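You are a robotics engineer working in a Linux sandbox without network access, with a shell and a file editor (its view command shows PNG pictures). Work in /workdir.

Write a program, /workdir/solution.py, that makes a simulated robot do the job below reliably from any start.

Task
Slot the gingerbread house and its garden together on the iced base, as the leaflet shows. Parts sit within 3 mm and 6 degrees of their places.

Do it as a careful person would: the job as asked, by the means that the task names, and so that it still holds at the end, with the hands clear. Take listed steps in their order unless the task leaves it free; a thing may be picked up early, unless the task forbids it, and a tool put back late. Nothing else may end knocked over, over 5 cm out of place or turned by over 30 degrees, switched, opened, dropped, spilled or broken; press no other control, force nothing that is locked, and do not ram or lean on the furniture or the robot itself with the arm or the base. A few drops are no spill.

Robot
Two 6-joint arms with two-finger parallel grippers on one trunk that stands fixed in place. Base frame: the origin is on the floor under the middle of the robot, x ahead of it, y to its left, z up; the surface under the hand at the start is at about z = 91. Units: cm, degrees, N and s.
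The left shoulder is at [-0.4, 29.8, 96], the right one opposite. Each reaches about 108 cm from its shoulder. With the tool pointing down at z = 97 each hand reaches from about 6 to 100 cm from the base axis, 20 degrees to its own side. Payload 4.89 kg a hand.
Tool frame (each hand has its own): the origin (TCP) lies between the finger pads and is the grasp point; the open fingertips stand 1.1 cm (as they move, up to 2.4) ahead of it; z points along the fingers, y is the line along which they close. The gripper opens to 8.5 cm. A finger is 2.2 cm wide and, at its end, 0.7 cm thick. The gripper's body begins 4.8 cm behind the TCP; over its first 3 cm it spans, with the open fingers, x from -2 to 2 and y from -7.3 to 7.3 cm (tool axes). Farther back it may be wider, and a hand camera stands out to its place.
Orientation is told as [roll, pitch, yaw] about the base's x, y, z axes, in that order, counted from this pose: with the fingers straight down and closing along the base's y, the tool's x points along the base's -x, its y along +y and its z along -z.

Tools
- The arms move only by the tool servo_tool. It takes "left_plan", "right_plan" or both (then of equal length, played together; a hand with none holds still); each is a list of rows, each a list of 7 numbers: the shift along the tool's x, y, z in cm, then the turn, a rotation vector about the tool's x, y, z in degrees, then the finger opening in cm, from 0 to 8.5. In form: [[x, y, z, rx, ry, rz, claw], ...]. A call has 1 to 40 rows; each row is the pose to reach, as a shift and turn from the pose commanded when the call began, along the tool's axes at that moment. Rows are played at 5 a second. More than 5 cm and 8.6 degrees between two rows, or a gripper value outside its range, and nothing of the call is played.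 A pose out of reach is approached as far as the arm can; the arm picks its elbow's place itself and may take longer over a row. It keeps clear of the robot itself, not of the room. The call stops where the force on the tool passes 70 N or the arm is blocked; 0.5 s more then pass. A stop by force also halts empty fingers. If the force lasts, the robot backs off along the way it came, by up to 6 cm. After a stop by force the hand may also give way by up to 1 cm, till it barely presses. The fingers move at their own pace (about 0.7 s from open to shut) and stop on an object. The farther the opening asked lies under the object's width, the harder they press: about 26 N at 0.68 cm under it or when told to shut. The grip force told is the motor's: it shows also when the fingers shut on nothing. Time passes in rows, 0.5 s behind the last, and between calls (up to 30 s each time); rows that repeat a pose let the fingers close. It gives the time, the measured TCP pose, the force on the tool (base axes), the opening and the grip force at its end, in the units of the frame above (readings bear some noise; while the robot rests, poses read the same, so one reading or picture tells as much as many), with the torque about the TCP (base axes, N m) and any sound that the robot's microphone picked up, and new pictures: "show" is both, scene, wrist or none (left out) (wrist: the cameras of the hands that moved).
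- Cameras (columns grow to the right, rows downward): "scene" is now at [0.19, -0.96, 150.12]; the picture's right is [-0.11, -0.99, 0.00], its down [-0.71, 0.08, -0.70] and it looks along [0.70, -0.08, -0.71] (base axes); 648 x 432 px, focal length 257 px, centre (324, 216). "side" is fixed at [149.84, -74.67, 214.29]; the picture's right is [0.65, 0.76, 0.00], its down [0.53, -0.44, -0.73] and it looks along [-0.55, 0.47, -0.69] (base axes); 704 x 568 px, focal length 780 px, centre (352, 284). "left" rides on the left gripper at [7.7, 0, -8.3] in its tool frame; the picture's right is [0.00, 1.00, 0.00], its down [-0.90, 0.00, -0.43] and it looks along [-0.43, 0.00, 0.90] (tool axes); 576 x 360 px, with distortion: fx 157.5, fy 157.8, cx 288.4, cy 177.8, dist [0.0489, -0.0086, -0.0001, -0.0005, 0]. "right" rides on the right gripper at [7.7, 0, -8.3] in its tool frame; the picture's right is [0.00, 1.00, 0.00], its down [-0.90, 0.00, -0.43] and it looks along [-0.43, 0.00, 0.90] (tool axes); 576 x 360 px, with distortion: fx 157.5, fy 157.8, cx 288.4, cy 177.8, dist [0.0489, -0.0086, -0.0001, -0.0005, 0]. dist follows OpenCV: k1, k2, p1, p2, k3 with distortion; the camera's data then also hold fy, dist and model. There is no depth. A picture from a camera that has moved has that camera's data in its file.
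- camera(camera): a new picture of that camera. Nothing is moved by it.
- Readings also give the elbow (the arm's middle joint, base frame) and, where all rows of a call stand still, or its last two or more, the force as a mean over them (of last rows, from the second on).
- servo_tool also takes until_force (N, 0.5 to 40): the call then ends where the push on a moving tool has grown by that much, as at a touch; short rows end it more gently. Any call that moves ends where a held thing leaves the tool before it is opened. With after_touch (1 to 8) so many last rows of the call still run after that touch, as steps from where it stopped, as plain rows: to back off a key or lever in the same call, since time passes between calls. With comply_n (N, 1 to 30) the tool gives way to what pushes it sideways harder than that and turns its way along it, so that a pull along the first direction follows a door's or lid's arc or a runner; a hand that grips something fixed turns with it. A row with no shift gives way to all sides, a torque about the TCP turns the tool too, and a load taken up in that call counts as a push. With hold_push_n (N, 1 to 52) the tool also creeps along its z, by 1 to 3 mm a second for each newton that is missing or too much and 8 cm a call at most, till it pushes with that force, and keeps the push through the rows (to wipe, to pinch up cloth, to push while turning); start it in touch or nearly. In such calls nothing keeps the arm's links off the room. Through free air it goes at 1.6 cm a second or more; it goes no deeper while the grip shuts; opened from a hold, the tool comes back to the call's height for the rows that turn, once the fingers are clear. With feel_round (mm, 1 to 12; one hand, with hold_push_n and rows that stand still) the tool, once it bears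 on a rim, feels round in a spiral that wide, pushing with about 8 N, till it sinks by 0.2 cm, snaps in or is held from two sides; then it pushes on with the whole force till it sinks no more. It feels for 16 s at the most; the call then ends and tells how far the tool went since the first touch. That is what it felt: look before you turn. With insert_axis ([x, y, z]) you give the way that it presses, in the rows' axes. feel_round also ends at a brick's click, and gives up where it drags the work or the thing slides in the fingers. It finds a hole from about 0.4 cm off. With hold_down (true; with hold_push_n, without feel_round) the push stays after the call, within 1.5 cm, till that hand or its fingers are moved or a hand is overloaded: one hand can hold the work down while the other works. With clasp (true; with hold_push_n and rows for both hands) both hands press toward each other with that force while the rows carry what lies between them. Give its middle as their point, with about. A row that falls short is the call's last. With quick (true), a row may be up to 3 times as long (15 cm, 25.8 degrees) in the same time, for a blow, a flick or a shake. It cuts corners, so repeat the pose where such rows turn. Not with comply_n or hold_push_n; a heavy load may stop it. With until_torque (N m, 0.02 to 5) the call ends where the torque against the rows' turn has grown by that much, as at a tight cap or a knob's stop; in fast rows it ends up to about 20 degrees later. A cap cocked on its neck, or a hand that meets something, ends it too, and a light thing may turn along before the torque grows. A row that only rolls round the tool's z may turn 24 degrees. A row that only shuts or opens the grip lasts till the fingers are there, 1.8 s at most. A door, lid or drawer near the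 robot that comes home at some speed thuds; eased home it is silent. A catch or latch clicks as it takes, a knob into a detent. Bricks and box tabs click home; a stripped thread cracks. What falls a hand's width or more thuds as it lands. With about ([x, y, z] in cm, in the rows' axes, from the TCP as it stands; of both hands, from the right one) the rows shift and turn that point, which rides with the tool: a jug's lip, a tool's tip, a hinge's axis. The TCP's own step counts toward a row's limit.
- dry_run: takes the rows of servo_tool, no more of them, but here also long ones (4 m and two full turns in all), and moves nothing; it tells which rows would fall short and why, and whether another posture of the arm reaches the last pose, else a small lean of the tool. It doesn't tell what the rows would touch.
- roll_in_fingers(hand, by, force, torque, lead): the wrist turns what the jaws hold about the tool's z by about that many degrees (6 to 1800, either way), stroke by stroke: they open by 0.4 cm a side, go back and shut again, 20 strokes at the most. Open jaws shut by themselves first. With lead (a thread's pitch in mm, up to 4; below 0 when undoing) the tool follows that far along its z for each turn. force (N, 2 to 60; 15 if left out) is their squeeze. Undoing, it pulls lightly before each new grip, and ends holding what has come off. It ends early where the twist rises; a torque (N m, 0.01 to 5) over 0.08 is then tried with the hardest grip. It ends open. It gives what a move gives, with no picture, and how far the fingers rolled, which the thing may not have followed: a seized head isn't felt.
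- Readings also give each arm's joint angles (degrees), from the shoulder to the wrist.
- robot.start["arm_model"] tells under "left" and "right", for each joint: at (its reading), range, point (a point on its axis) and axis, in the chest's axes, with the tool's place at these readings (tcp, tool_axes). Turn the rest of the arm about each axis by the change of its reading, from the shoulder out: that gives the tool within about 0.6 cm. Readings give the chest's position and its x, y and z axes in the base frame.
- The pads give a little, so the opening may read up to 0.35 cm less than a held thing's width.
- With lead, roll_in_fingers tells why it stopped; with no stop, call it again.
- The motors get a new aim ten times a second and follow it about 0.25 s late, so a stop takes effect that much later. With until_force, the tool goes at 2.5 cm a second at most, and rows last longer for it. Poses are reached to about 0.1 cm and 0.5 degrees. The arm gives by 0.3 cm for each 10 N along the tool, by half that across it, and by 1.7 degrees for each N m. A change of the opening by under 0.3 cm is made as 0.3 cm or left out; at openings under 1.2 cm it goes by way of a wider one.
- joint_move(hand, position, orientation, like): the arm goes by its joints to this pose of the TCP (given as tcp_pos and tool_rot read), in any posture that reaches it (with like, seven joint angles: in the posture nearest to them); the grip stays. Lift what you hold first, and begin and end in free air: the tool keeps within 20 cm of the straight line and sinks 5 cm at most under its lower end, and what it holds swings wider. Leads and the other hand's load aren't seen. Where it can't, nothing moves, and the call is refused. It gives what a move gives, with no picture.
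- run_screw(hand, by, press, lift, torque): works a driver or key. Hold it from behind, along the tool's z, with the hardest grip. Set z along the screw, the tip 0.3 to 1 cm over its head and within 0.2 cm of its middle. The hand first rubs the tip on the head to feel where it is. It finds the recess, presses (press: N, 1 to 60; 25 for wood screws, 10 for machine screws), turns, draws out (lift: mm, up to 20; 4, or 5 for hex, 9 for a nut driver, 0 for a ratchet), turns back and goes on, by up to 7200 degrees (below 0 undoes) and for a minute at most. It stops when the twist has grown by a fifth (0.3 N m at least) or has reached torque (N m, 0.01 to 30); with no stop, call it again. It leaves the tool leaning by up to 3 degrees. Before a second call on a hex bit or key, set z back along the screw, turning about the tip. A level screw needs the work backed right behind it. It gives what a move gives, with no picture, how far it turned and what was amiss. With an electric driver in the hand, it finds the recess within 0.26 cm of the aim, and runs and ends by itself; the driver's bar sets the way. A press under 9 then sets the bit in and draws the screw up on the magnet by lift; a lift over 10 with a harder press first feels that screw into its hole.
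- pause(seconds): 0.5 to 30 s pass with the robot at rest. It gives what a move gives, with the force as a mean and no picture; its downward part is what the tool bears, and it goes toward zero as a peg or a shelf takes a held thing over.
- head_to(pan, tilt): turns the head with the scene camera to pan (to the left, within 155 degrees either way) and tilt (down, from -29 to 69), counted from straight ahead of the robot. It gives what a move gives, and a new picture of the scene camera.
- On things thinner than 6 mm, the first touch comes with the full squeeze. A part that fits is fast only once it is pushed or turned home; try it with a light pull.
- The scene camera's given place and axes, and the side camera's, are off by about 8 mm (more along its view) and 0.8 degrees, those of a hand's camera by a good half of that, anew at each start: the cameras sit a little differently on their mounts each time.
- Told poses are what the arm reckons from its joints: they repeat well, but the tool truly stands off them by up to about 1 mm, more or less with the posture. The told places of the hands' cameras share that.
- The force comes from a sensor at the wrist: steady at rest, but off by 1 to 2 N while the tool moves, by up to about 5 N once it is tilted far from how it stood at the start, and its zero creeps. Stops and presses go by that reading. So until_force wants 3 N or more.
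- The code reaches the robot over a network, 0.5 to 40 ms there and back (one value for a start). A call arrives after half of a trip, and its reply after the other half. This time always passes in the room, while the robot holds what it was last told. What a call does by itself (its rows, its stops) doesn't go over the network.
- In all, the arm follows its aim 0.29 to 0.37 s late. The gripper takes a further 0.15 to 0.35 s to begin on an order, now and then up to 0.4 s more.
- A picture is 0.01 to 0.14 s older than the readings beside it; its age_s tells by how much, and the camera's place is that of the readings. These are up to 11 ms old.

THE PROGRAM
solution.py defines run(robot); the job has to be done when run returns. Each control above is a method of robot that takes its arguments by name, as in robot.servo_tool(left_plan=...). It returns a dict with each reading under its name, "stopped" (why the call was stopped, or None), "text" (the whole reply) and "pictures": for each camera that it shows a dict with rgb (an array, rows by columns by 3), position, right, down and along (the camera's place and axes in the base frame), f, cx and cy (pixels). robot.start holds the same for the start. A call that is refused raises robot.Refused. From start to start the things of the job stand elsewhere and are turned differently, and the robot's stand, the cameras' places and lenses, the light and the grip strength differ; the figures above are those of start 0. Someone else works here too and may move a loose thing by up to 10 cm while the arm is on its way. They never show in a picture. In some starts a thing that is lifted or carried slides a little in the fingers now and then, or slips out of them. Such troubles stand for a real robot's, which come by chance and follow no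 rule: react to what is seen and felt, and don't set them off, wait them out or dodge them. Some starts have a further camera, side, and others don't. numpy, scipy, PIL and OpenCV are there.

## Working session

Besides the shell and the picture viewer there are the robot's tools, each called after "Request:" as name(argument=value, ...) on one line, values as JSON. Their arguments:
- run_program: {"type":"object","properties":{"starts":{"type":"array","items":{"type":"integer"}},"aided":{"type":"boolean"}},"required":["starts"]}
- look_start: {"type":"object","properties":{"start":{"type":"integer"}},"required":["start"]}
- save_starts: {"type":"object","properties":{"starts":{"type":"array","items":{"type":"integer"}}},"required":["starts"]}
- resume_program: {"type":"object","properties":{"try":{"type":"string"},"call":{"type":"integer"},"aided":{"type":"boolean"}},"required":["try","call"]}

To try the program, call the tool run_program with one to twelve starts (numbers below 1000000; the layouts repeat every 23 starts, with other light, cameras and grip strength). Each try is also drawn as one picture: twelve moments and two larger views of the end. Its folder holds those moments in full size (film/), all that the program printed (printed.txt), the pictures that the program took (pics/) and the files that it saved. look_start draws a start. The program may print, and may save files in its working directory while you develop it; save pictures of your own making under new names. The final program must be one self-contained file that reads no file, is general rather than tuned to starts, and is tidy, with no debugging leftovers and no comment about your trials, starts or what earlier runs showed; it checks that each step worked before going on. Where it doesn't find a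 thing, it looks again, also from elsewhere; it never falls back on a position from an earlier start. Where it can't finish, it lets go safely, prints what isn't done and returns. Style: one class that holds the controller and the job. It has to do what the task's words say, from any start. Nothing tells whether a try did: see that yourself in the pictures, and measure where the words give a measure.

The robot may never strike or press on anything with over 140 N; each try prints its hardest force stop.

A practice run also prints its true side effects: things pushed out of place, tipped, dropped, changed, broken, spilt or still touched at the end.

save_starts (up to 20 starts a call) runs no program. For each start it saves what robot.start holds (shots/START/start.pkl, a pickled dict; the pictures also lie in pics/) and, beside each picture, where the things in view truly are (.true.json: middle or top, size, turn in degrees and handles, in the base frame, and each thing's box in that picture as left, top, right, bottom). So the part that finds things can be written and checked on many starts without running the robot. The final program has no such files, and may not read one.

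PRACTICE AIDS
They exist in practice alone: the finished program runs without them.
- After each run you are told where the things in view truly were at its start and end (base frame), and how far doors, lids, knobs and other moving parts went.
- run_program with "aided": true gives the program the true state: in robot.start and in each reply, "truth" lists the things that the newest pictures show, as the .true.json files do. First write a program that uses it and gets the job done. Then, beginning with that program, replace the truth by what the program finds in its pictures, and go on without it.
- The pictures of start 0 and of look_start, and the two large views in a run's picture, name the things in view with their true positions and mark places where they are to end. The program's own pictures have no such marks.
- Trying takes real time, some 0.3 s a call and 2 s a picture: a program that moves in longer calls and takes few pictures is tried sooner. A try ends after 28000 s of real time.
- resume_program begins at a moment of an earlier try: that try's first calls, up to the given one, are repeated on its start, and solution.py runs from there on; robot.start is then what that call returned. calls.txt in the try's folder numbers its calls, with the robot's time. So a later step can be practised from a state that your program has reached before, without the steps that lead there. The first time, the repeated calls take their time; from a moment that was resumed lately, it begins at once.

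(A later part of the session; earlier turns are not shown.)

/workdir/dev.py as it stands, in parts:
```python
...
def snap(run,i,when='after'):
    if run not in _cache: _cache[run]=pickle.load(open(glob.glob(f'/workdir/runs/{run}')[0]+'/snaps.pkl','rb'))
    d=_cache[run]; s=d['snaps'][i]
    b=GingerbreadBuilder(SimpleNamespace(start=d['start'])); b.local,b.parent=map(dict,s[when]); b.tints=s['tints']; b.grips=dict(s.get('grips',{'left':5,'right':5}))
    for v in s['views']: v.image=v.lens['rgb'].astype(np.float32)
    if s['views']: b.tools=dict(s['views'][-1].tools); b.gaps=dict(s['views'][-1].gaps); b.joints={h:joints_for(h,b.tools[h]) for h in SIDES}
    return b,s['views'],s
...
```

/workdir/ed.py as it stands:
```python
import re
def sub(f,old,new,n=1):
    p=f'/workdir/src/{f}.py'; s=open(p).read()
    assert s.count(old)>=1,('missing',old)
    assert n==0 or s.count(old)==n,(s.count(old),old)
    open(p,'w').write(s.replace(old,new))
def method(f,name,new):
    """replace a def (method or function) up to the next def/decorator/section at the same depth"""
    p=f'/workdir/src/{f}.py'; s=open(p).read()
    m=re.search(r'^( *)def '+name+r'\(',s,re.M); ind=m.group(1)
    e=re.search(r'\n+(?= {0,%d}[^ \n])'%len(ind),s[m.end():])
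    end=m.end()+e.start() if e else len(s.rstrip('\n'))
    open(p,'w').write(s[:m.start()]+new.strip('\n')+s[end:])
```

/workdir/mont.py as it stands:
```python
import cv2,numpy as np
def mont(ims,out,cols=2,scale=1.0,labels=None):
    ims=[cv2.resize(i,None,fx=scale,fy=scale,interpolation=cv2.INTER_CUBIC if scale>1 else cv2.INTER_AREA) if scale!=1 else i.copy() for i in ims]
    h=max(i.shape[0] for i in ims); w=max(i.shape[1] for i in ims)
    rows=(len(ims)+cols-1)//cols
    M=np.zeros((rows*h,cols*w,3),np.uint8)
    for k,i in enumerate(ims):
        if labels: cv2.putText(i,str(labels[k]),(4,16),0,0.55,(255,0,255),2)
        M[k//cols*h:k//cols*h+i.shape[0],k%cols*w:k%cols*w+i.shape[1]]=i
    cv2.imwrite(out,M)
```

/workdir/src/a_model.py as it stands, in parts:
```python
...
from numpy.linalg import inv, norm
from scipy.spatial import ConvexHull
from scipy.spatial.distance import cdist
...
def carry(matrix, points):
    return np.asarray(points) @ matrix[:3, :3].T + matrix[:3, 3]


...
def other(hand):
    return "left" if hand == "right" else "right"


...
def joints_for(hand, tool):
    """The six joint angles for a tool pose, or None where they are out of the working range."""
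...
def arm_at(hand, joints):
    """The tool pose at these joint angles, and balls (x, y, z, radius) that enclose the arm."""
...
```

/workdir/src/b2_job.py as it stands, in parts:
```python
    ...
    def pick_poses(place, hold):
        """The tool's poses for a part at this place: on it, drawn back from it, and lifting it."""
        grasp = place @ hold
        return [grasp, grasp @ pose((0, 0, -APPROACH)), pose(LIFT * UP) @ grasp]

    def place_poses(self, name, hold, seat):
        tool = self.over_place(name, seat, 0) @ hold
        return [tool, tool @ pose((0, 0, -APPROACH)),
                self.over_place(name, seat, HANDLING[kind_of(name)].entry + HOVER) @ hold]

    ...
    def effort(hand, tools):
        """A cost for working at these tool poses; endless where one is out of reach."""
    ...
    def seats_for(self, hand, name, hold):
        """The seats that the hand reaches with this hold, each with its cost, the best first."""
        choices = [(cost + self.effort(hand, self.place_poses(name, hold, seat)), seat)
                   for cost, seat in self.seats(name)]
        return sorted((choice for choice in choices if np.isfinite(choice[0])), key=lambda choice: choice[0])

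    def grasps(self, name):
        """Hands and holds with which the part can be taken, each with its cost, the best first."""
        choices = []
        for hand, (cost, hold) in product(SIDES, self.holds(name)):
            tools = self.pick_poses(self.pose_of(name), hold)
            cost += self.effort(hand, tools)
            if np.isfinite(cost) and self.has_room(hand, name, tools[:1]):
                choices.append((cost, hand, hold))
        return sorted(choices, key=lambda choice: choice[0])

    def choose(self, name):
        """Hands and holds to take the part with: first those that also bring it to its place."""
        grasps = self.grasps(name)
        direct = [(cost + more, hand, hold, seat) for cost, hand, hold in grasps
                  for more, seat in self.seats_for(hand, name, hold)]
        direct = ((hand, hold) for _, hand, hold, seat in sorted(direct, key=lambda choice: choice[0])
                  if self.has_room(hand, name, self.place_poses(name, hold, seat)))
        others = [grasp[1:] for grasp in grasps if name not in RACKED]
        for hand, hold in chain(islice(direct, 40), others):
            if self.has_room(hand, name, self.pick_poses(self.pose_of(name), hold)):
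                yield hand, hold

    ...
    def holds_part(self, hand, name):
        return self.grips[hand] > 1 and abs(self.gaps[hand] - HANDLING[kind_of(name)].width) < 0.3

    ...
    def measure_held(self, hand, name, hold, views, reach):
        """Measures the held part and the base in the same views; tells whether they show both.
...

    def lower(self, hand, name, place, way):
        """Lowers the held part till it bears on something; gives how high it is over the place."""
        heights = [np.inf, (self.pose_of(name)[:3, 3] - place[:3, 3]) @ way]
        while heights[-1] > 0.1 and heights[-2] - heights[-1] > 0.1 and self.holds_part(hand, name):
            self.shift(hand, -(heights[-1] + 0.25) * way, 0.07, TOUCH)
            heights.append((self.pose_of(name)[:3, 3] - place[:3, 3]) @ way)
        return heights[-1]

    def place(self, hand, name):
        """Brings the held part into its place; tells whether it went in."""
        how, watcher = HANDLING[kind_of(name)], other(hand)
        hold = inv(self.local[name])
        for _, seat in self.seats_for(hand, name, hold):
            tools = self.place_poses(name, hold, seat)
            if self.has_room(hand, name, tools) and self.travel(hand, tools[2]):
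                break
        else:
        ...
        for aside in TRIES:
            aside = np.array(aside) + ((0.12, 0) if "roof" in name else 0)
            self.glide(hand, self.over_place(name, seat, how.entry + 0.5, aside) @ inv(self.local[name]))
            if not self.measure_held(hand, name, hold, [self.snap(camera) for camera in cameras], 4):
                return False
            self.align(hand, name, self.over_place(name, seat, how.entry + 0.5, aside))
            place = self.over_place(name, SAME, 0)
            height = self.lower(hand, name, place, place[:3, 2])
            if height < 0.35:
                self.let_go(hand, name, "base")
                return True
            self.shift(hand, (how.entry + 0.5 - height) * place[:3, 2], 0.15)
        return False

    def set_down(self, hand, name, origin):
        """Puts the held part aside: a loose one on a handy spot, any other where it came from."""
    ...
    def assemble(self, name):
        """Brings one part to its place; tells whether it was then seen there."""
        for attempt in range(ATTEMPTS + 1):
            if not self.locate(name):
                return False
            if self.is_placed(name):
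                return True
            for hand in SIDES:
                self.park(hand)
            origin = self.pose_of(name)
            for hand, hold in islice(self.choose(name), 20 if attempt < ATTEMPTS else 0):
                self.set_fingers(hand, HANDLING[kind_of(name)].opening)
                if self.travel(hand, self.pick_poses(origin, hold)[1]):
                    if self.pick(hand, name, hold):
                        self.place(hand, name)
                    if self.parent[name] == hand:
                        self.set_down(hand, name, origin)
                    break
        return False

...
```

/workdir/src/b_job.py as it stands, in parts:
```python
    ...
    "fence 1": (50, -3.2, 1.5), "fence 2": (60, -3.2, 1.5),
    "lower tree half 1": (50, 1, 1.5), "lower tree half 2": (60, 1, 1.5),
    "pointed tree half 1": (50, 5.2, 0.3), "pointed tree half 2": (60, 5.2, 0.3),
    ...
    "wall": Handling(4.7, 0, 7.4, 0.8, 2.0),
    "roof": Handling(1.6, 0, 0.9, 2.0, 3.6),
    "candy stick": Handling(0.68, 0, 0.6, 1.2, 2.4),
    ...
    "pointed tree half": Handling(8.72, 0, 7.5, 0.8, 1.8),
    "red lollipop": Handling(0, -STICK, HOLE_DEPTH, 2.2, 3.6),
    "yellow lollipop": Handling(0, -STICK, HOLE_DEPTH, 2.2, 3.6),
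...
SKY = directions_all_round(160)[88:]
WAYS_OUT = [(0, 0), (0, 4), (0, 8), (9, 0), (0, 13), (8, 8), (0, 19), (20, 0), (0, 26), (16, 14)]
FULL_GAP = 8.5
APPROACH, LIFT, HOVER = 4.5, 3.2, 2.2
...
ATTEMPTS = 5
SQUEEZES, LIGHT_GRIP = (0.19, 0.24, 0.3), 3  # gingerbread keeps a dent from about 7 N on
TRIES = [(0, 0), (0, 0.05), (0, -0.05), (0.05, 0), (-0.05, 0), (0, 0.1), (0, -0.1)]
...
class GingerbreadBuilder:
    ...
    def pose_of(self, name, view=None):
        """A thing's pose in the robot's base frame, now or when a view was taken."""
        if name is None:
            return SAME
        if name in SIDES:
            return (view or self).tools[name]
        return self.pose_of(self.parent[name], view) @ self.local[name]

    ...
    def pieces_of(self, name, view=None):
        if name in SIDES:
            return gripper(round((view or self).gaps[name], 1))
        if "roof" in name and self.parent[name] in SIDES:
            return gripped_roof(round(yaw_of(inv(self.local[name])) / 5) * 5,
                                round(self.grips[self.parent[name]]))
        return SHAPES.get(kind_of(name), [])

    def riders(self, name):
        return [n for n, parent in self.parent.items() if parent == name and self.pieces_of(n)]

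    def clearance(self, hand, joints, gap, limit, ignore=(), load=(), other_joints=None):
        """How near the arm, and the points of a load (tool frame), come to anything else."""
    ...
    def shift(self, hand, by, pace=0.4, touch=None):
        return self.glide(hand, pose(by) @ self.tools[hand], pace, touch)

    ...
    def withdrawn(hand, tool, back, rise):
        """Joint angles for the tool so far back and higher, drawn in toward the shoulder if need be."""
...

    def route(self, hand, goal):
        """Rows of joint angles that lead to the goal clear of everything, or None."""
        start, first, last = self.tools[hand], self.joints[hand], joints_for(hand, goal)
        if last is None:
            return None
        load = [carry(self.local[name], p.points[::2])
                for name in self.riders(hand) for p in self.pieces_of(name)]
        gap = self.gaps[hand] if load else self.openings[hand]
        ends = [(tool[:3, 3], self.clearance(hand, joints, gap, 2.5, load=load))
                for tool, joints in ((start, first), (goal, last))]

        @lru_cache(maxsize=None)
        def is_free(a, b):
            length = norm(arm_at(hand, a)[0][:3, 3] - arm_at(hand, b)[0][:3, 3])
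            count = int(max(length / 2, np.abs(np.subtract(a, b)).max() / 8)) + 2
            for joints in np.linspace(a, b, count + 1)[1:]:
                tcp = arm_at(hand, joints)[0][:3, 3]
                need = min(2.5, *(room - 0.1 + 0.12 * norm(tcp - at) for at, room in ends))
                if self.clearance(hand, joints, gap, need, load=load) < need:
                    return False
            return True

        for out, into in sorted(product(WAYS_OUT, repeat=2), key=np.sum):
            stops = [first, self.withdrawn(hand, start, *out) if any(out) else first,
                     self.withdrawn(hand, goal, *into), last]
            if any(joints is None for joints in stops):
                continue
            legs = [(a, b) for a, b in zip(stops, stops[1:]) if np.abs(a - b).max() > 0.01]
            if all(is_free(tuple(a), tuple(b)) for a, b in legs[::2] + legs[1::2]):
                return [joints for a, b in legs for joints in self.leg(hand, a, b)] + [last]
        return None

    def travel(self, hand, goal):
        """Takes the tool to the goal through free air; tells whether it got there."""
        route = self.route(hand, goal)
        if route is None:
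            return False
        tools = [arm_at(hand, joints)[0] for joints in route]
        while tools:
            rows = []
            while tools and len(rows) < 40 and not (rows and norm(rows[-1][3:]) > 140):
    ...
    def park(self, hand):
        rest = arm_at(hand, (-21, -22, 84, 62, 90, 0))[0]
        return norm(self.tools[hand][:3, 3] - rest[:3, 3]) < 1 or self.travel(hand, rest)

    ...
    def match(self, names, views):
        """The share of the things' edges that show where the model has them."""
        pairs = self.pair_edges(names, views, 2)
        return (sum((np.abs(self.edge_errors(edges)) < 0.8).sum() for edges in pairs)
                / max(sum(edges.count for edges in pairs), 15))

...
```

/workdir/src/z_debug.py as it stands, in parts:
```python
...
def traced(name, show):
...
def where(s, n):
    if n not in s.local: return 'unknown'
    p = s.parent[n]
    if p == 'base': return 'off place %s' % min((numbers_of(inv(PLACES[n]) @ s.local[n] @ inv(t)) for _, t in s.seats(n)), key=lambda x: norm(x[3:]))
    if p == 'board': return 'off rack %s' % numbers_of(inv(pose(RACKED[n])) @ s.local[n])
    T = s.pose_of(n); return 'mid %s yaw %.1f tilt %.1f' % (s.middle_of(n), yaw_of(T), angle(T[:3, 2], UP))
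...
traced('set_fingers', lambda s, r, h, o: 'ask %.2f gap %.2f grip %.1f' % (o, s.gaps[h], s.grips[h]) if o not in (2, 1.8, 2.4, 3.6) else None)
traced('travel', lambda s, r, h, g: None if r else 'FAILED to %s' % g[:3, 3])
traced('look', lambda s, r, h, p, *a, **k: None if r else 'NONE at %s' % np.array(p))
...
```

Request:
resume_program(try="015_start12", call=192)

```text
start 12: the program ran to its end; ended at 871 s after 90 calls; force stops 0; side effects: none; picture: runs/018_start12/film.png
truly, at the start (base frame, cm): iced base middle [59.2, 13.2, 93.4], turned -81.0 degrees; window gable middle [69.5, 42.5, 99.1], turned -81.0 degrees; door gable middle [65.0, 41.9, 99.1], turned -81.0 degrees; gingerbread wall middle [60.6, 41.2, 95.5], turned -81.0 degrees; gingerbread roof middle [40.8, 35.6, 93.5], turned 87.0 degrees; gingerbread wall middle [56.1, 40.5, 95.5], turned -81.0 degrees; gingerbread roof middle [48.3, -11.4, 93.5], turned 112.0 degrees; candy stick middle [60.9, -14.4, 93.6], turned 9.0 degrees; lower tree half middle [73.4, -7.4, 96.9], turned -81.0 degrees; lower tree half middle [74.9, -17.3, 96.9], turned -81.0 degrees; pointed tree half middle [77.6, -6.8, 97.4], turned -81.0 degrees; pointed tree half middle [79.1, -16.7, 97.4], turned -81.0 degrees; gingerbread fence middle [69.3, -8.1, 94.8], turned -81.0 degrees; gingerbread fence middle [70.8, -18.0, 94.8], turned -81.0 degrees; red lollipop middle [64.0, -22.6, 93.0], turned 5.0 degrees; yellow lollipop middle [76.1, 3.7, 93.0], turned -94.0 degrees
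truly, at the end (base frame, cm): iced base middle [59.2, 13.2, 93.4], turned -81.0 degrees; window gable middle [66.9, 18.8, 100.0], turned -81.0 degrees; door gable middle [58.0, 17.5, 100.0], turned -82.0 degrees; gingerbread wall middle [60.6, 41.2, 95.5], turned -81.0 degrees; gingerbread roof middle [40.8, 35.6, 93.5], turned 87.0 degrees; gingerbread wall middle [61.7, 23.2, 97.6], turned 8.0 degrees; gingerbread roof middle [48.3, -11.4, 93.5], turned 112.0 degrees; candy stick middle [60.9, -14.4, 93.6], turned 9.0 degrees; lower tree half middle [73.4, -7.4, 96.9], turned -81.0 degrees; lower tree half middle [74.9, -17.3, 96.9], turned -81.0 degrees; pointed tree half middle [77.6, -6.8, 97.4], turned -81.0 degrees; pointed tree half middle [79.1, -16.7, 97.4], turned -81.0 degrees; gingerbread fence middle [69.3, -8.1, 94.8], turned -81.0 degrees; gingerbread fence middle [70.8, -18.0, 94.8], turned -81.0 degrees; red lollipop middle [64.0, -22.6, 93.0], turned 5.0 degrees; yellow lollipop middle [76.1, 3.7, 93.0], turned -94.0 degrees
0 -1.6 100.18 [(0.73, 18.5), (0.73, 5.6), (0.73, 8.3), (0.73, 8.3)]
0 0.4 99.83 [(0.76, 3.3), (0.67, 19.8), (0.73, 6.6), (0.73, 7.6)]
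0 0.4 99.44 [(0.73, 4.2), (0.67, 21.0), (0.73, 6.7), (0.67, 21.5)]
0 0.4 99.02 [(0.73, 3.2), (0.67, 21.4), (0.67, 21.7), (0.67, 6.5)]
0 0.4 98.68 [(0.73, 4.3), (0.73, 3.0), (0.67, 22.7), (0.67, 7.1)]
0 0.6 98.04 [(0.67, 20.8), (0.67, 22.3), (0.67, 22.7), (0.67, 6.9)]
0 0.6 97.42 [(0.67, 20.6), (0.67, 22.2), (0.67, 22.1), (0.67, 6.8)]
2 -1.2 98.61 [(0.67, 21.0), (0.67, 22.4), (0.67, 21.8), (0.67, 7.1)]
1.5 0 98.61 [(0.67, 21.5), (0.67, 22.0), (0.67, 6.0), (0.67, 22.7)]
1 0 98.61 [(0.73, 3.1), (0.67, 22.1), (0.67, 6.1), (0.67, 8.9)]
```

```bash
cd /workdir
cat > t9.py <<'E'
from dev import *
b,V,S=snap('017_start3',73); n='lower tree half 1'
def sethand(h,T): b.tools[h]=T; b.joints[h]=joints_for(h,T)
for h in SIDES: sethand(h,arm_at(h,(-21,-22,84,62,90,0))[0]); b.gaps[h]=b.openings[h]=2.0
t=time.time(); hand,hold=next(b.choose(n)); print(hand,time.time()-t)
sethand(hand,b.pick_poses(b.pose_of(n),hold)[2]); b.put(n,b.tools[hand]@inv(hold),hand); b.gaps[hand]=.7
load=[carry(b.local[n],p.points[::2]) for p in b.pieces_of(n)]
def who(j):
    names=[*b.local,other(hand)]
    r={x:b.clearance(hand,j,.7,9,ignore=[y for y in names if y!=x],load=load) for x in names}
    r['arm']=b.clearance(hand,j,.7,9,ignore=names,load=load)
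    return {k:round(v,2) for k,v in r.items() if v<3 and (k=='arm' or v<r['arm'])}
for c,seat in b.seats_for(hand,n,hold):
    goal=b.place_poses(n,hold,seat)[2]; print(c,joints_for(hand,goal),who(joints_for(hand,goal)))
    for w in WAYS_OUT:
        j=b.withdrawn(hand,goal,*w); print(w,j is not None and who(j))
t=time.time()
for k in range(100): b.clearance(hand,joints_for(hand,goal),.7,2.5,load=load)
print((time.time()-t)*10,'ms')
E
python3 t9.py
```

```text
right 0.26669859886169434
2.4147593773095415 [ 56.4   29.69  65.78  97.    92.77 -56.42] {'window gable': np.float64(2.8), 'base': np.float64(2.19), 'roof 2': np.float64(2.81)}
(0, 0) {'window gable': np.float64(2.8), 'base': np.float64(2.19), 'roof 2': np.float64(2.81)}
(0, 4) {'left': np.float64(2.04)}
(0, 8) {'left': np.float64(1.92)}
(9, 0) {'left': np.float64(2.24)}
(0, 13) {'left': np.float64(1.79)}
(8, 8) {'arm': np.float64(1.73)}
(0, 19) {'arm': np.float64(0.54)}
(20, 0) {'arm': np.float64(-0.24)}
(0, 26) {}
(16, 14) {}
3.1752944183887353 [ 56.4   29.69  65.78  97.    92.77 123.58] {'window gable': np.float64(2.8), 'base': np.float64(2.19), 'roof 2': np.float64(2.81)}
(0, 0) {'window gable': np.float64(2.8), 'base': np.float64(2.19), 'roof 2': np.float64(2.81)}
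(0, 4) {'left': np.float64(2.04)}
(0, 8) {'left': np.float64(1.92)}
(9, 0) {'left': np.float64(2.24)}
(0, 13) {'left': np.float64(1.79)}
(8, 8) {'arm': np.float64(1.73)}
(0, 19) {'arm': np.float64(0.54)}
(20, 0) {'arm': np.float64(-0.24)}
(0, 26) {}
(16, 14) {}
3.782322406768799 ms
```

```bash
cd /workdir; cat > e1.py <<'E'
from ed import *
method('b_job','route','''
    def route(self, hand, goal):
        """Rows of joint angles that lead to the goal clear of everything, or None."""
        start, first, last = self.tools[hand], self.joints[hand], joints_for(hand, goal)
        if last is None:
            return None
        load = [carry(self.local[name], p.points[::2])
                for name in self.riders(hand) for p in self.pieces_of(name)]
        gap = self.gaps[hand] if load else self.openings[hand]
        ends = [(tool[:3, 3], self.clearance(hand, joints, gap, 1.5, load=load))
                for tool, joints in ((start, first), (goal, last))]
        stops = [self.withdrawn(hand, tool, *way) for tool in (start, goal) for way in WAYS_OUT]
        stops = np.array([first, last, *(joints for joints in stops if joints is not None)])
        chance = np.random.default_rng(0)
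        detours = chance.choice(stops, (40, 2)).mean(1) + chance.normal(size=(40, 3)) @ DETOURS
        stops = np.vstack([stops, np.clip(detours, *JOINT_RANGE.T)])
        lengths = cdist(stops * JOINT_WEIGHTS, stops * JOINT_WEIGHTS) + 8

        def is_clear(joints):
            tcp = arm_at(hand, joints)[0][:3, 3]
            needs = [(norm(tcp - at), room - 0.1) for at, room in ends]
            need = min(2.5, *(max(room, min(room, 0) + 0.12 * way) for way, room in needs))
            return self.clearance(hand, joints, gap, need, load=load) >= need

        @lru_cache(maxsize=None)
        def is_open(a, b):
            way = norm(arm_at(hand, stops[a])[0][:3, 3] - arm_at(hand, stops[b])[0][:3, 3])
            count = int(max(way / 1.5, np.abs(stops[a] - stops[b]).max() / 6)) + 2
            return all(map(is_clear, chance.permutation(np.linspace(stops[a], stops[b], count + 1))))

        for attempt in range(120):
            if attempt == 1:
                lengths[:, [not is_clear(joints) for joints in stops]] = np.inf
            before = dijkstra(lengths, indices=0, return_predecessors=True)[1]
            path = [1]
            while path[0] > 0:
                path.insert(0, before[path[0]])
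            if path[0] < 0:
                break
            legs = list(zip(path, path[1:]))
            closed = next((leg for leg in legs if not is_open(*leg)), None)
            if closed is None:
                return [joints for a, b in legs for joints in self.leg(hand, stops[a], stops[b])] + [last]
            lengths[closed] = np.inf
        return None
''')
sub('a_model','from scipy.spatial import ConvexHull','from scipy.sparse.csgraph import dijkstra\nfrom scipy.spatial import ConvexHull')
sub('b_job','''WAYS_OUT = [(0, 0), (0, 4), (0, 8), (9, 0), (0, 13), (8, 8), (0, 19), (20, 0), (0, 26), (16, 14)]
''','''WAYS_OUT = [(0, 4), (0, 8), (9, 0), (0, 13), (8, 8), (0, 19), (20, 0), (0, 26), (16, 14)]
DETOURS = np.array([(15, 0, 0, 0, 0, 0), (0, 15, 0, 15, 0, 0), (0, 0, 15, 15, 0, 0)])
JOINT_WEIGHTS = np.array([1, 1, 0.7, 0.4, 0.4, 0.2])
AT_REST = (-23, 0, 62, 62, 90, 0)
''')
sub('b_job','(-21, -22, 84, 62, 90, 0)','AT_REST')
sub('b_job','SQUEEZES, LIGHT_GRIP = (0.19, 0.24, 0.3), 3','SQUEEZES, LIGHT_GRIP = (0.24, 0.31, 0.38), 3.5')
sub('b_job','0.9, 2.0, 3.6','0.9, 2.05, 3.6')
sub('b_job','HOLE_DEPTH, 2.2, 3.6','HOLE_DEPTH, 2.12, 3.6',2)
method('b2_job','lower','''
    def lower(self, hand, name, place, way):
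        """Lowers the held part till it bears on something; gives how high it is over the place.

        It ends without a push, which would flick the part over as the fingers open.
        """
        hanging = self.forces[hand]
        heights = [np.inf, (self.pose_of(name)[:3, 3] - place[:3, 3]) @ way]
        while heights[-1] > 0.1 and heights[-2] - heights[-1] > 0.1 and self.holds_part(hand, name):
            self.shift(hand, -(heights[-1] + 0.25) * way, 0.07, TOUCH)
            heights.append((self.pose_of(name)[:3, 3] - place[:3, 3]) @ way)
        for _ in range(2):
            if (self.forces[hand] - hanging) @ way > 1.5:
                self.shift(hand, 0.1 * way)
        return heights[-1]
''')
sub('b2_job','''            if height < 0.35:
                self.let_go''','''            views = [self.snap(camera) for camera in cameras]
            if height < 0.35 and self.match([name], views) < 0.35:
                self.measure_held(hand, name, hold, views, 12)
                height = (inv(place) @ self.pose_of(name))[2, 3]
            if not self.holds_part(hand, name):
                return False
            if height < 0.35:
                self.let_go''')
sub('b2_job','''    def grasps(self, name):''','''    def grasps(self, name, tried):''')
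sub('b2_job','''            cost += self.effort(hand, tools)
''','''            cost += self.effort(hand, tools) + 1.5 * tried.count(hand)
''')
sub('b2_job','''    def choose(self, name):''','''    def choose(self, name, tried):''')
sub('b2_job','self.grasps(name)','self.grasps(name, tried)')
sub('b2_job','''        for attempt in range(ATTEMPTS + 1):
''','''        tried = []
        for attempt in range(ATTEMPTS + 1):
''')
sub('b2_job','self.choose(name), 20','self.choose(name, tried), 20')
sub('b2_job','''                        self.set_down(hand, name, origin)
''','''                        self.set_down(hand, name, origin)
                        tried.append(hand)
''')
sub('z_debug',"traced('travel'","traced('let_go', lambda s, r, h, n, *a: where(s, n))\ntraced('travel'")
E
python3 e1.py; ./mk; sed -i 's/b.choose(n)/b.choose(n,[])/; s/(-21,-22,84,62,90,0)/AT_REST/' t9.py; cat >> t9.py <<'E'
t=time.time(); r=b.route(hand,goal); print(len(r),time.time()-t)
E
python3 t9.py | tail -12
```

```text
3.1752944183887353 [ 56.4   29.69  65.78  97.    92.77 123.58] {'window gable': np.float64(2.8), 'base': np.float64(2.19), 'roof 2': np.float64(2.81)}
(0, 4) {}
(0, 8) {}
(9, 0) {}
(0, 13) {}
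(8, 8) {}
(0, 19) {}
(20, 0) {}
(0, 26) {}
(16, 14) {}
4.100842475891113 ms
35 1.651054859161377
```

Request:
run_program(starts=[3,8,14,20])

```text
start 3: the program ran to its end; ended at 955 s after 262 calls; force stops 0; side effects: ginger roof1 is still touched; picture: runs/019_start3/film.png
truly, at the start (base frame, cm): iced base middle [44.4, 17.0, 93.2], turned 113.0 degrees; window gable middle [82.6, 37.8, 99.1], turned -99.0 degrees; door gable middle [78.1, 38.5, 99.1], turned -99.0 degrees; gingerbread wall middle [73.7, 39.1, 95.5], turned -99.0 degrees; gingerbread roof middle [57.2, 46.8, 93.5], turned 141.0 degrees; gingerbread wall middle [69.2, 39.8, 95.5], turned -99.0 degrees; gingerbread roof middle [44.0, -11.9, 93.5], turned -127.0 degrees; candy stick middle [57.7, -14.1, 93.6], turned -9.0 degrees; lower tree half middle [71.7, -11.1, 96.9], turned -99.0 degrees; lower tree half middle [70.2, -21.0, 96.9], turned -99.0 degrees; pointed tree half middle [75.9, -11.7, 97.4], turned -99.0 degrees; pointed tree half middle [74.4, -21.6, 97.4], turned -99.0 degrees; gingerbread fence middle [67.6, -10.5, 94.8], turned -99.0 degrees; gingerbread fence middle [66.1, -20.4, 94.8], turned -99.0 degrees; red lollipop middle [68.5, 8.3, 93.0], turned 156.0 degrees; yellow lollipop middle [73.9, -1.2, 93.0], turned -123.0 degrees
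truly, at the end (base frame, cm): iced base middle [44.4, 17.0, 93.2], turned 113.0 degrees; window gable middle [37.9, 9.6, 99.5], turned 113.0 degrees; door gable middle [46.1, 13.1, 99.9], turned 113.0 degrees; gingerbread wall middle [40.3, 16.0, 97.2], turned -157.0 degrees; gingerbread roof middle [57.2, 46.8, 93.5], turned 141.0 degrees; gingerbread wall middle [44.0, 6.7, 97.4], turned -157.0 degrees; gingerbread roof middle [44.1, 5.4, 106.0], turned -64.0 degrees; candy stick middle [57.7, -14.1, 93.6], turned -9.0 degrees; lower tree half middle [71.7, -11.1, 96.9], turned -99.0 degrees; lower tree half middle [70.2, -21.0, 96.9], turned -99.0 degrees; pointed tree half middle [75.9, -11.7, 97.4], turned -99.0 degrees; pointed tree half middle [74.4, -21.6, 97.4], turned -99.0 degrees; gingerbread fence middle [67.6, -10.5, 94.8], turned -99.0 degrees; gingerbread fence middle [66.1, -20.4, 94.8], turned -99.0 degrees; red lollipop middle [68.5, 8.3, 93.0], turned 156.0 degrees; yellow lollipop middle [73.9, -1.2, 93.0], turned -123.0 degrees
-= 1
  File "solution.py", line 688, in travel
    if self.play(hand, rows)["stopped"]:
       ~~~~~~~~~^^^^^^^^^^^^
  File "solution.py", line 588, in play
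    reply = self.robot.servo_tool(**{hand + "_plan": plan}, **options)
  File "solution.py", line 1375, in call
    r = getattr(self.robot, k)(**kw); STATE['calls'] += 1; STATE['t'] = r['t']
    return self._answer()
           ~~~~~~~~~~~~^^
Refused: row 1 steps farther than a row can; nothing moved

cpu 82

start 8: the program ran to its end; ended at 3092 s after 915 calls; force stops 0; side effects: none; picture: runs/019_start8/film.png
truly, at the start (base frame, cm): iced base middle [64.7, 15.5, 93.4], turned 87.0 degrees; window gable middle [73.2, 43.6, 99.1], turned -85.0 degrees; door gable middle [68.7, 43.2, 99.1], turned -85.0 degrees; gingerbread wall middle [64.2, 42.8, 95.5], turned -85.0 degrees; gingerbread roof middle [52.9, 40.3, 93.5], turned 7.0 degrees; gingerbread wall middle [59.7, 42.5, 95.5], turned -85.0 degrees; gingerbread roof middle [42.1, -3.6, 93.0], turned -154.0 degrees; candy stick middle [60.8, -12.6, 93.6], turned 5.0 degrees; lower tree half middle [73.8, -6.6, 96.9], turned -85.0 degrees; lower tree half middle [74.6, -16.5, 96.9], turned -85.0 degrees; pointed tree half middle [77.9, -6.2, 97.4], turned -85.0 degrees; pointed tree half middle [78.7, -16.2, 97.4], turned -85.0 degrees; gingerbread fence middle [69.6, -6.9, 94.8], turned -85.0 degrees; gingerbread fence middle [70.4, -16.9, 94.8], turned -85.0 degrees; red lollipop middle [78.5, -24.5, 94.2], turned 119.0 degrees; yellow lollipop middle [48.1, 9.6, 93.0], turned 32.0 degrees
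truly, at the end (base frame, cm): iced base middle [64.7, 15.5, 93.4], turned 87.0 degrees; window gable middle [56.1, 11.5, 100.0], turned 87.0 degrees; door gable middle [65.0, 11.0, 100.0], turned 87.0 degrees; gingerbread wall middle [60.8, 16.2, 97.6], turned 177.0 degrees; gingerbread roof middle [60.9, 15.7, 104.0], turned -93.0 degrees; gingerbread wall middle [60.3, 6.2, 97.6], turned 177.0 degrees; gingerbread roof middle [60.3, 6.8, 104.0], turned -93.0 degrees; candy stick middle [60.6, 11.2, 107.3], turned -93.0 degrees; lower tree half middle [59.7, 25.3, 97.8], turned 87.0 degrees; lower tree half middle [69.8, 24.7, 97.8], turned 87.0 degrees; pointed tree half middle [77.6, -2.4, 97.4], turned -86.0 degrees; pointed tree half middle [78.7, -16.2, 97.4], turned -85.0 degrees; gingerbread fence middle [69.6, -6.9, 94.8], turned -85.0 degrees; gingerbread fence middle [70.4, -16.9, 94.8], turned -85.0 degrees; red lollipop middle [78.5, -24.5, 94.2], turned 119.0 degrees; yellow lollipop middle [48.1, 9.6, 93.0], turned 32.0 degrees
Not done: pointed tree half 1, pointed tree half 2, red lollipop, yellow lollipop, fence 1, fence 2
cpu 313

start 14: the program ran to its end; ended at 3948 s after 1224 calls; force stops 0; side effects: none; picture: runs/019_start14/film.png
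truly, at the start (base frame, cm): iced base middle [43.4, -0.6, 93.4], turned 119.0 degrees; window gable middle [73.3, 26.2, 99.1], turned -91.0 degrees; door gable middle [68.8, 26.4, 99.1], turned -91.0 degrees; gingerbread wall middle [64.3, 26.5, 95.5], turned -91.0 degrees; gingerbread roof middle [39.2, 29.3, 93.1], turned -109.0 degrees; gingerbread wall middle [59.8, 26.6, 95.5], turned -91.0 degrees; gingerbread roof middle [40.7, -30.2, 93.4], turned 105.0 degrees; candy stick middle [55.1, -28.3, 93.6], turned -1.0 degrees; lower tree half middle [68.6, -23.7, 96.9], turned -91.0 degrees; lower tree half middle [68.4, -33.7, 96.9], turned -91.0 degrees; pointed tree half middle [72.8, -23.8, 97.4], turned -91.0 degrees; pointed tree half middle [72.5, -33.7, 97.4], turned -92.0 degrees; gingerbread fence middle [64.4, -23.6, 94.8], turned -91.0 degrees; gingerbread fence middle [64.2, -33.6, 94.8], turned -91.0 degrees; red lollipop middle [75.3, -36.4, 93.8], turned 88.0 degrees; yellow lollipop middle [72.2, -4.9, 93.0], turned 129.0 degrees
truly, at the end (base frame, cm): iced base middle [43.5, -0.6, 93.4], turned 119.0 degrees; window gable middle [38.1, -8.6, 100.0], turned 119.0 degrees; door gable middle [46.0, -4.3, 100.0], turned 119.0 degrees; gingerbread wall middle [39.6, -2.0, 97.6], turned -151.0 degrees; gingerbread roof middle [39.8, -2.6, 104.0], turned 119.0 degrees; gingerbread wall middle [44.5, -10.8, 97.6], turned -151.0 degrees; gingerbread roof middle [44.2, -10.4, 104.0], turned 119.0 degrees; candy stick middle [41.9, -6.6, 107.3], turned -61.0 degrees; lower tree half middle [34.1, 5.0, 97.8], turned 119.0 degrees; lower tree half middle [42.4, 9.7, 97.8], turned 119.0 degrees; pointed tree half middle [34.0, 5.0, 99.5], turned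 -151.0 degrees; pointed tree half middle [72.5, -34.3, 97.5], turned -91.0 degrees; gingerbread fence middle [64.4, -23.6, 94.8], turned -91.0 degrees; gingerbread fence middle [64.2, -33.6, 94.8], turned -91.0 degrees; red lollipop middle [75.4, -36.4, 93.8], turned 88.0 degrees; yellow lollipop middle [72.2, -4.9, 93.0], turned 129.0 degrees
truly, parts that move: island top drawer slides from 0 (shut) to 418 (open) mm: 0 at the start, 0 to 0 on the way, 0 at the end
Not done: pointed tree half 2, red lollipop, yellow lollipop, fence 1, fence 2
cpu 359

start 20: the program ran to its end; ended at 3662 s after 1152 calls; force stops 0; side effects: none; picture: runs/019_start20/film.png
truly, at the start (base frame, cm): iced base middle [52.0, 19.3, 93.4], turned -15.0 degrees; window gable middle [81.4, 53.2, 99.1], turned -89.0 degrees; door gable middle [76.9, 53.1, 99.1], turned -89.0 degrees; gingerbread wall middle [72.4, 53.0, 95.5], turned -89.0 degrees; gingerbread roof middle [47.5, 48.7, 93.1], turned 134.0 degrees; gingerbread wall middle [67.9, 52.9, 95.5], turned -89.0 degrees; gingerbread roof middle [48.5, -6.2, 93.1], turned 61.0 degrees; candy stick middle [65.9, -2.2, 93.6], turned 1.0 degrees; lower tree half middle [79.2, 3.1, 96.9], turned -89.0 degrees; lower tree half middle [79.4, -6.9, 96.9], turned -89.0 degrees; pointed tree half middle [83.4, 3.2, 97.4], turned -89.0 degrees; pointed tree half middle [83.6, -6.8, 97.4], turned -89.0 degrees; gingerbread fence middle [75.0, 3.0, 94.8], turned -89.0 degrees; gingerbread fence middle [75.2, -7.0, 94.8], turned -89.0 degrees; red lollipop middle [69.4, -15.3, 94.2], turned 82.0 degrees; yellow lollipop middle [78.4, -14.5, 92.5], turned -112.0 degrees
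truly, at the end (base frame, cm): iced base middle [51.4, 19.4, 93.4], turned -15.0 degrees; window gable middle [48.7, 28.7, 99.9], turned -15.0 degrees; door gable middle [46.4, 20.0, 99.7], turned -15.0 degrees; gingerbread wall middle [52.5, 23.0, 97.7], turned 75.0 degrees; gingerbread roof middle [51.5, 23.0, 104.0], turned -14.0 degrees; gingerbread wall middle [42.8, 25.6, 97.0], turned 75.0 degrees; gingerbread roof middle [42.9, 25.2, 103.4], turned -16.0 degrees; candy stick middle [46.9, 23.8, 107.0], turned 165.0 degrees; lower tree half middle [61.6, 22.3, 98.5], turned -15.0 degrees; lower tree half middle [59.0, 12.2, 98.3], turned -15.0 degrees; pointed tree half middle [61.5, 22.4, 100.2], turned 75.0 degrees; pointed tree half middle [83.6, -6.7, 97.4], turned -89.0 degrees; gingerbread fence middle [75.0, 3.0, 94.8], turned -89.0 degrees; gingerbread fence middle [75.2, -7.0, 94.8], turned -89.0 degrees; red lollipop middle [69.4, -15.3, 94.2], turned 82.0 degrees; yellow lollipop middle [78.3, -14.4, 92.5], turned -110.0 degrees
Not done: pointed tree half 2, red lollipop, yellow lollipop, fence 1, fence 2
cpu 333
```

```bash
cd /workdir; ./lg 019_start3 245 | head -12; echo; ./lg 019_start8 | grep -n "assemble" | tail -3;  ./lg 019_start8 | tail -n 95 | head -50
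```

```text
250 recognise#51 roof 1 True mid [44.02 -11.87 93.41] yaw 53.0 tilt 8.3 [0.82, 0.8, 0.66] 
256 set_fingers left ask 1.81 gap 2.05 grip 7.2 
257 pick left roof 1 True gap 2.05 grip 8.1 lean 8 joints [45. 21. 90. 117. 95. -38.] F [-0.66 0.16 -1.04] 
260 travel right FAILED to [29.05 6.03 107.3 ] 
261 Traceback (most recent call last):

116:408 assemble lower tree half 1 ==== True (33s)
143:496 assemble lower tree half 2 ==== True (45s)
200:913 assemble pointed tree half 1 ==== False (89s)
375 measure_held#77 left lower tree half 1 True slip [-0.03 -0. 0.06 -0.04 2.94 0.02] [0.6, 0.71] 
381 align left lower tree half 1 foot [-0.02 -0.08 -0.02] turn [-0.03 -0.14 -0.28] F [1.64 -0.62 -0.6 ] 
384 lower left lower tree half 1 height 0.93 F [1.57 -0.94 0.44] grip 25.0 
390 measure_held#79 left lower tree half 1 True slip [-0.01 0. 0.02 -0.04 2.79 0.02] [0.63, 0.8] 
396 align left lower tree half 1 foot [-0. 0.03 0.02] turn [0.11 0.28 0.27] F [1.99 -0.75 -0.31] 
398 lower left lower tree half 1 height -0.14 F [2.07 -0.18 0.75] grip 24.6 
402 let_go left lower tree half 1 base off place [0.05 0.07 -0.12 0.11 0.18 0.27] 
402 place left lower tree half 1 True lean 13 joints [10. 11. 88. 98. 103. 97.] (25s)
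402 travel right FAILED to [52.3 -47.1 132.69] 
408 recognise#81 lower tree half 1 True off place [0.03 0.03 -0.03 -0.55 -0.55 0.35] [0.8, 0.62, 0.58] 
408 assemble lower tree half 1 ==== True (33s)
416 recognise#82 lower tree half 2 True off rack [0.05 0.06 -0.06 -0.15 -0.01 -0.01] [0.44, 0.84, 0.66] 
421 set_fingers left ask 0.56 gap 0.76 grip 26.5 
422 pick left lower tree half 2 True gap 0.76 grip 26.8 lean 20 joints [27. 54. 28. 93. 73. 124.] F [1.19 -0.44 -1.73] 
424 travel right FAILED to [52.63 35.63 100.51] 
426 travel right FAILED to [51.83 28.23 106.27] 
426 travel right FAILED to [49.57 26.31 100.62] 
430 measure_held#84 left lower tree half 2 True slip [-0.04 -0. -0.13 -0.01 -0.13 -0. ] [0.45, 0.56, 0.57] (5s)
433 recognise_base#86 False mid [64.81 15.41 93.46] yaw 86.8 tilt 0.4 [0.0, 0.0] (4s)
433 measure_held#87 left lower tree half 2 False slip [-0.04 -0. -0.13 -0.01 -0.13 -0. ] [0.42, 0.57] (4s)
433 place left lower tree half 2 False lean 20 joints [11. 26. 74. 98. 110. -82.] (23s)
437 align left lower tree half 2 foot [0.02 -0.01 0.04] turn [0.15 -0.08 -0.11] F [1.2 -0.1 -1.5] 
440 lower left lower tree half 2 height 0.25 F [0.7 0.3 -0.9] grip 26.5 
442 let_go left lower tree half 2 board off rack [0. 0.06 0.19 0.01 -0.19 -0.12] 
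442 set_down left lower tree half 2 off rack [0. 0.06 0.19 0.01 -0.19 -0.12] 
449 recognise#88 lower tree half 2 False off rack [0.07 0.06 0.21 0.02 -0.12 -0.17] [0.35, 0.3, 0.07] 
459 locate_board True [69.05 43.24 92.19 0.04 0.05 -85.59] (5s)
465 recognise#90 lower tree half 2 True off rack [0.32 0.04 0.16 0.03 -0. 0.03] [0.22, 0.26, 0.81] 
470 set_fingers right ask 0.56 gap 0.76 grip 27.0 
471 pick right lower tree half 2 True gap 0.76 grip 26.7 lean 30 joints [19. 40. 51. 82. 119. -73.] F [2.73 -0.07 -0.5 ] 
478 measure_held#92 right lower tree half 2 True slip [-0.24 0. 0.5 -0.03 0.94 0. ] [0.46, 0.56, 0.83] 
481 measure_held#94 right lower tree half 2 True slip [-0.22 0. 0.53 -0.04 0.86 0.01] [0.57, 0.84] 
482 align right lower tree half 2 foot [-0.03 -0.01 0.02] turn [0.06 -0.02 -0. ] F [1.39 -0.13 0.2 ] 
485 lower right lower tree half 2 height -0.07 F [1.39 -0.58 1.67] grip 26.5 
489 let_go right lower tree half 2 base off place [-0.01 -0. -0.06 0.06 -0.02 -0. ] 
489 place right lower tree half 2 True lean 29 joints [30. 49. 39. 105. 66. 127.] (7s)
496 recognise#96 lower tree half 2 True off place [0. 0. 0. 0. 0. 0.] [0.68, 0.77, 0.67] 
496 assemble lower tree half 2 ==== True (45s)
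503 recognise#97 pointed tree half 1 True off rack [-0.08 -0.03 0.01 0.16 -0.05 -0.03] [0.58, 0.82, 1.0] 
509 set_fingers left ask 0.56 gap 0.76 grip 25.5 
510 pick left pointed tree half 1 True gap 0.76 grip 25.6 lean 20 joints [20. 48. 38. 94. 72. 115.] F [1.26 -0.26 -2.12] 
516 recognise_base#99 False mid [64.77 15.46 93.42] yaw 87.0 tilt 0.2 [0.0, 0.0, 0.0] (6s)
516 measure_held#100 left pointed tree half 1 False slip [0. 0. -0. -0. 0. 0.] [0.22, 0.28, 0.46] (6s)
516 place left pointed tree half 1 False lean 21 joints [3. 21. 62. 62. 90. 1.] (8s)
525 align left pointed tree half 1 foot [-0.01 0.01 0.01] turn [0.22 0.19 0.15] F [1.09 -0.37 -1.52] 
527 lower left pointed tree half 1 height 2.43 F [1.6 0.1 -1.2] grip 25.4 
529 align left pointed tree half 1 foot [0. 0.04 -0.04] turn [0.22 0.19 0.15] F [0.82 0.12 -2.02] 
532 lower left pointed tree half 1 height 2.44 F [1.24 -0.37 -1.54] grip 25.2 
536 align left pointed tree half 1 foot [-0.01 -0.01 0.09] turn [-0.25 -0.31 -0.32] F [1.91 -0.33 -1.81] 
538 lower left pointed tree half 1 height 2.44 F [0.8 -0.8 -2.4] grip 25.5 
```

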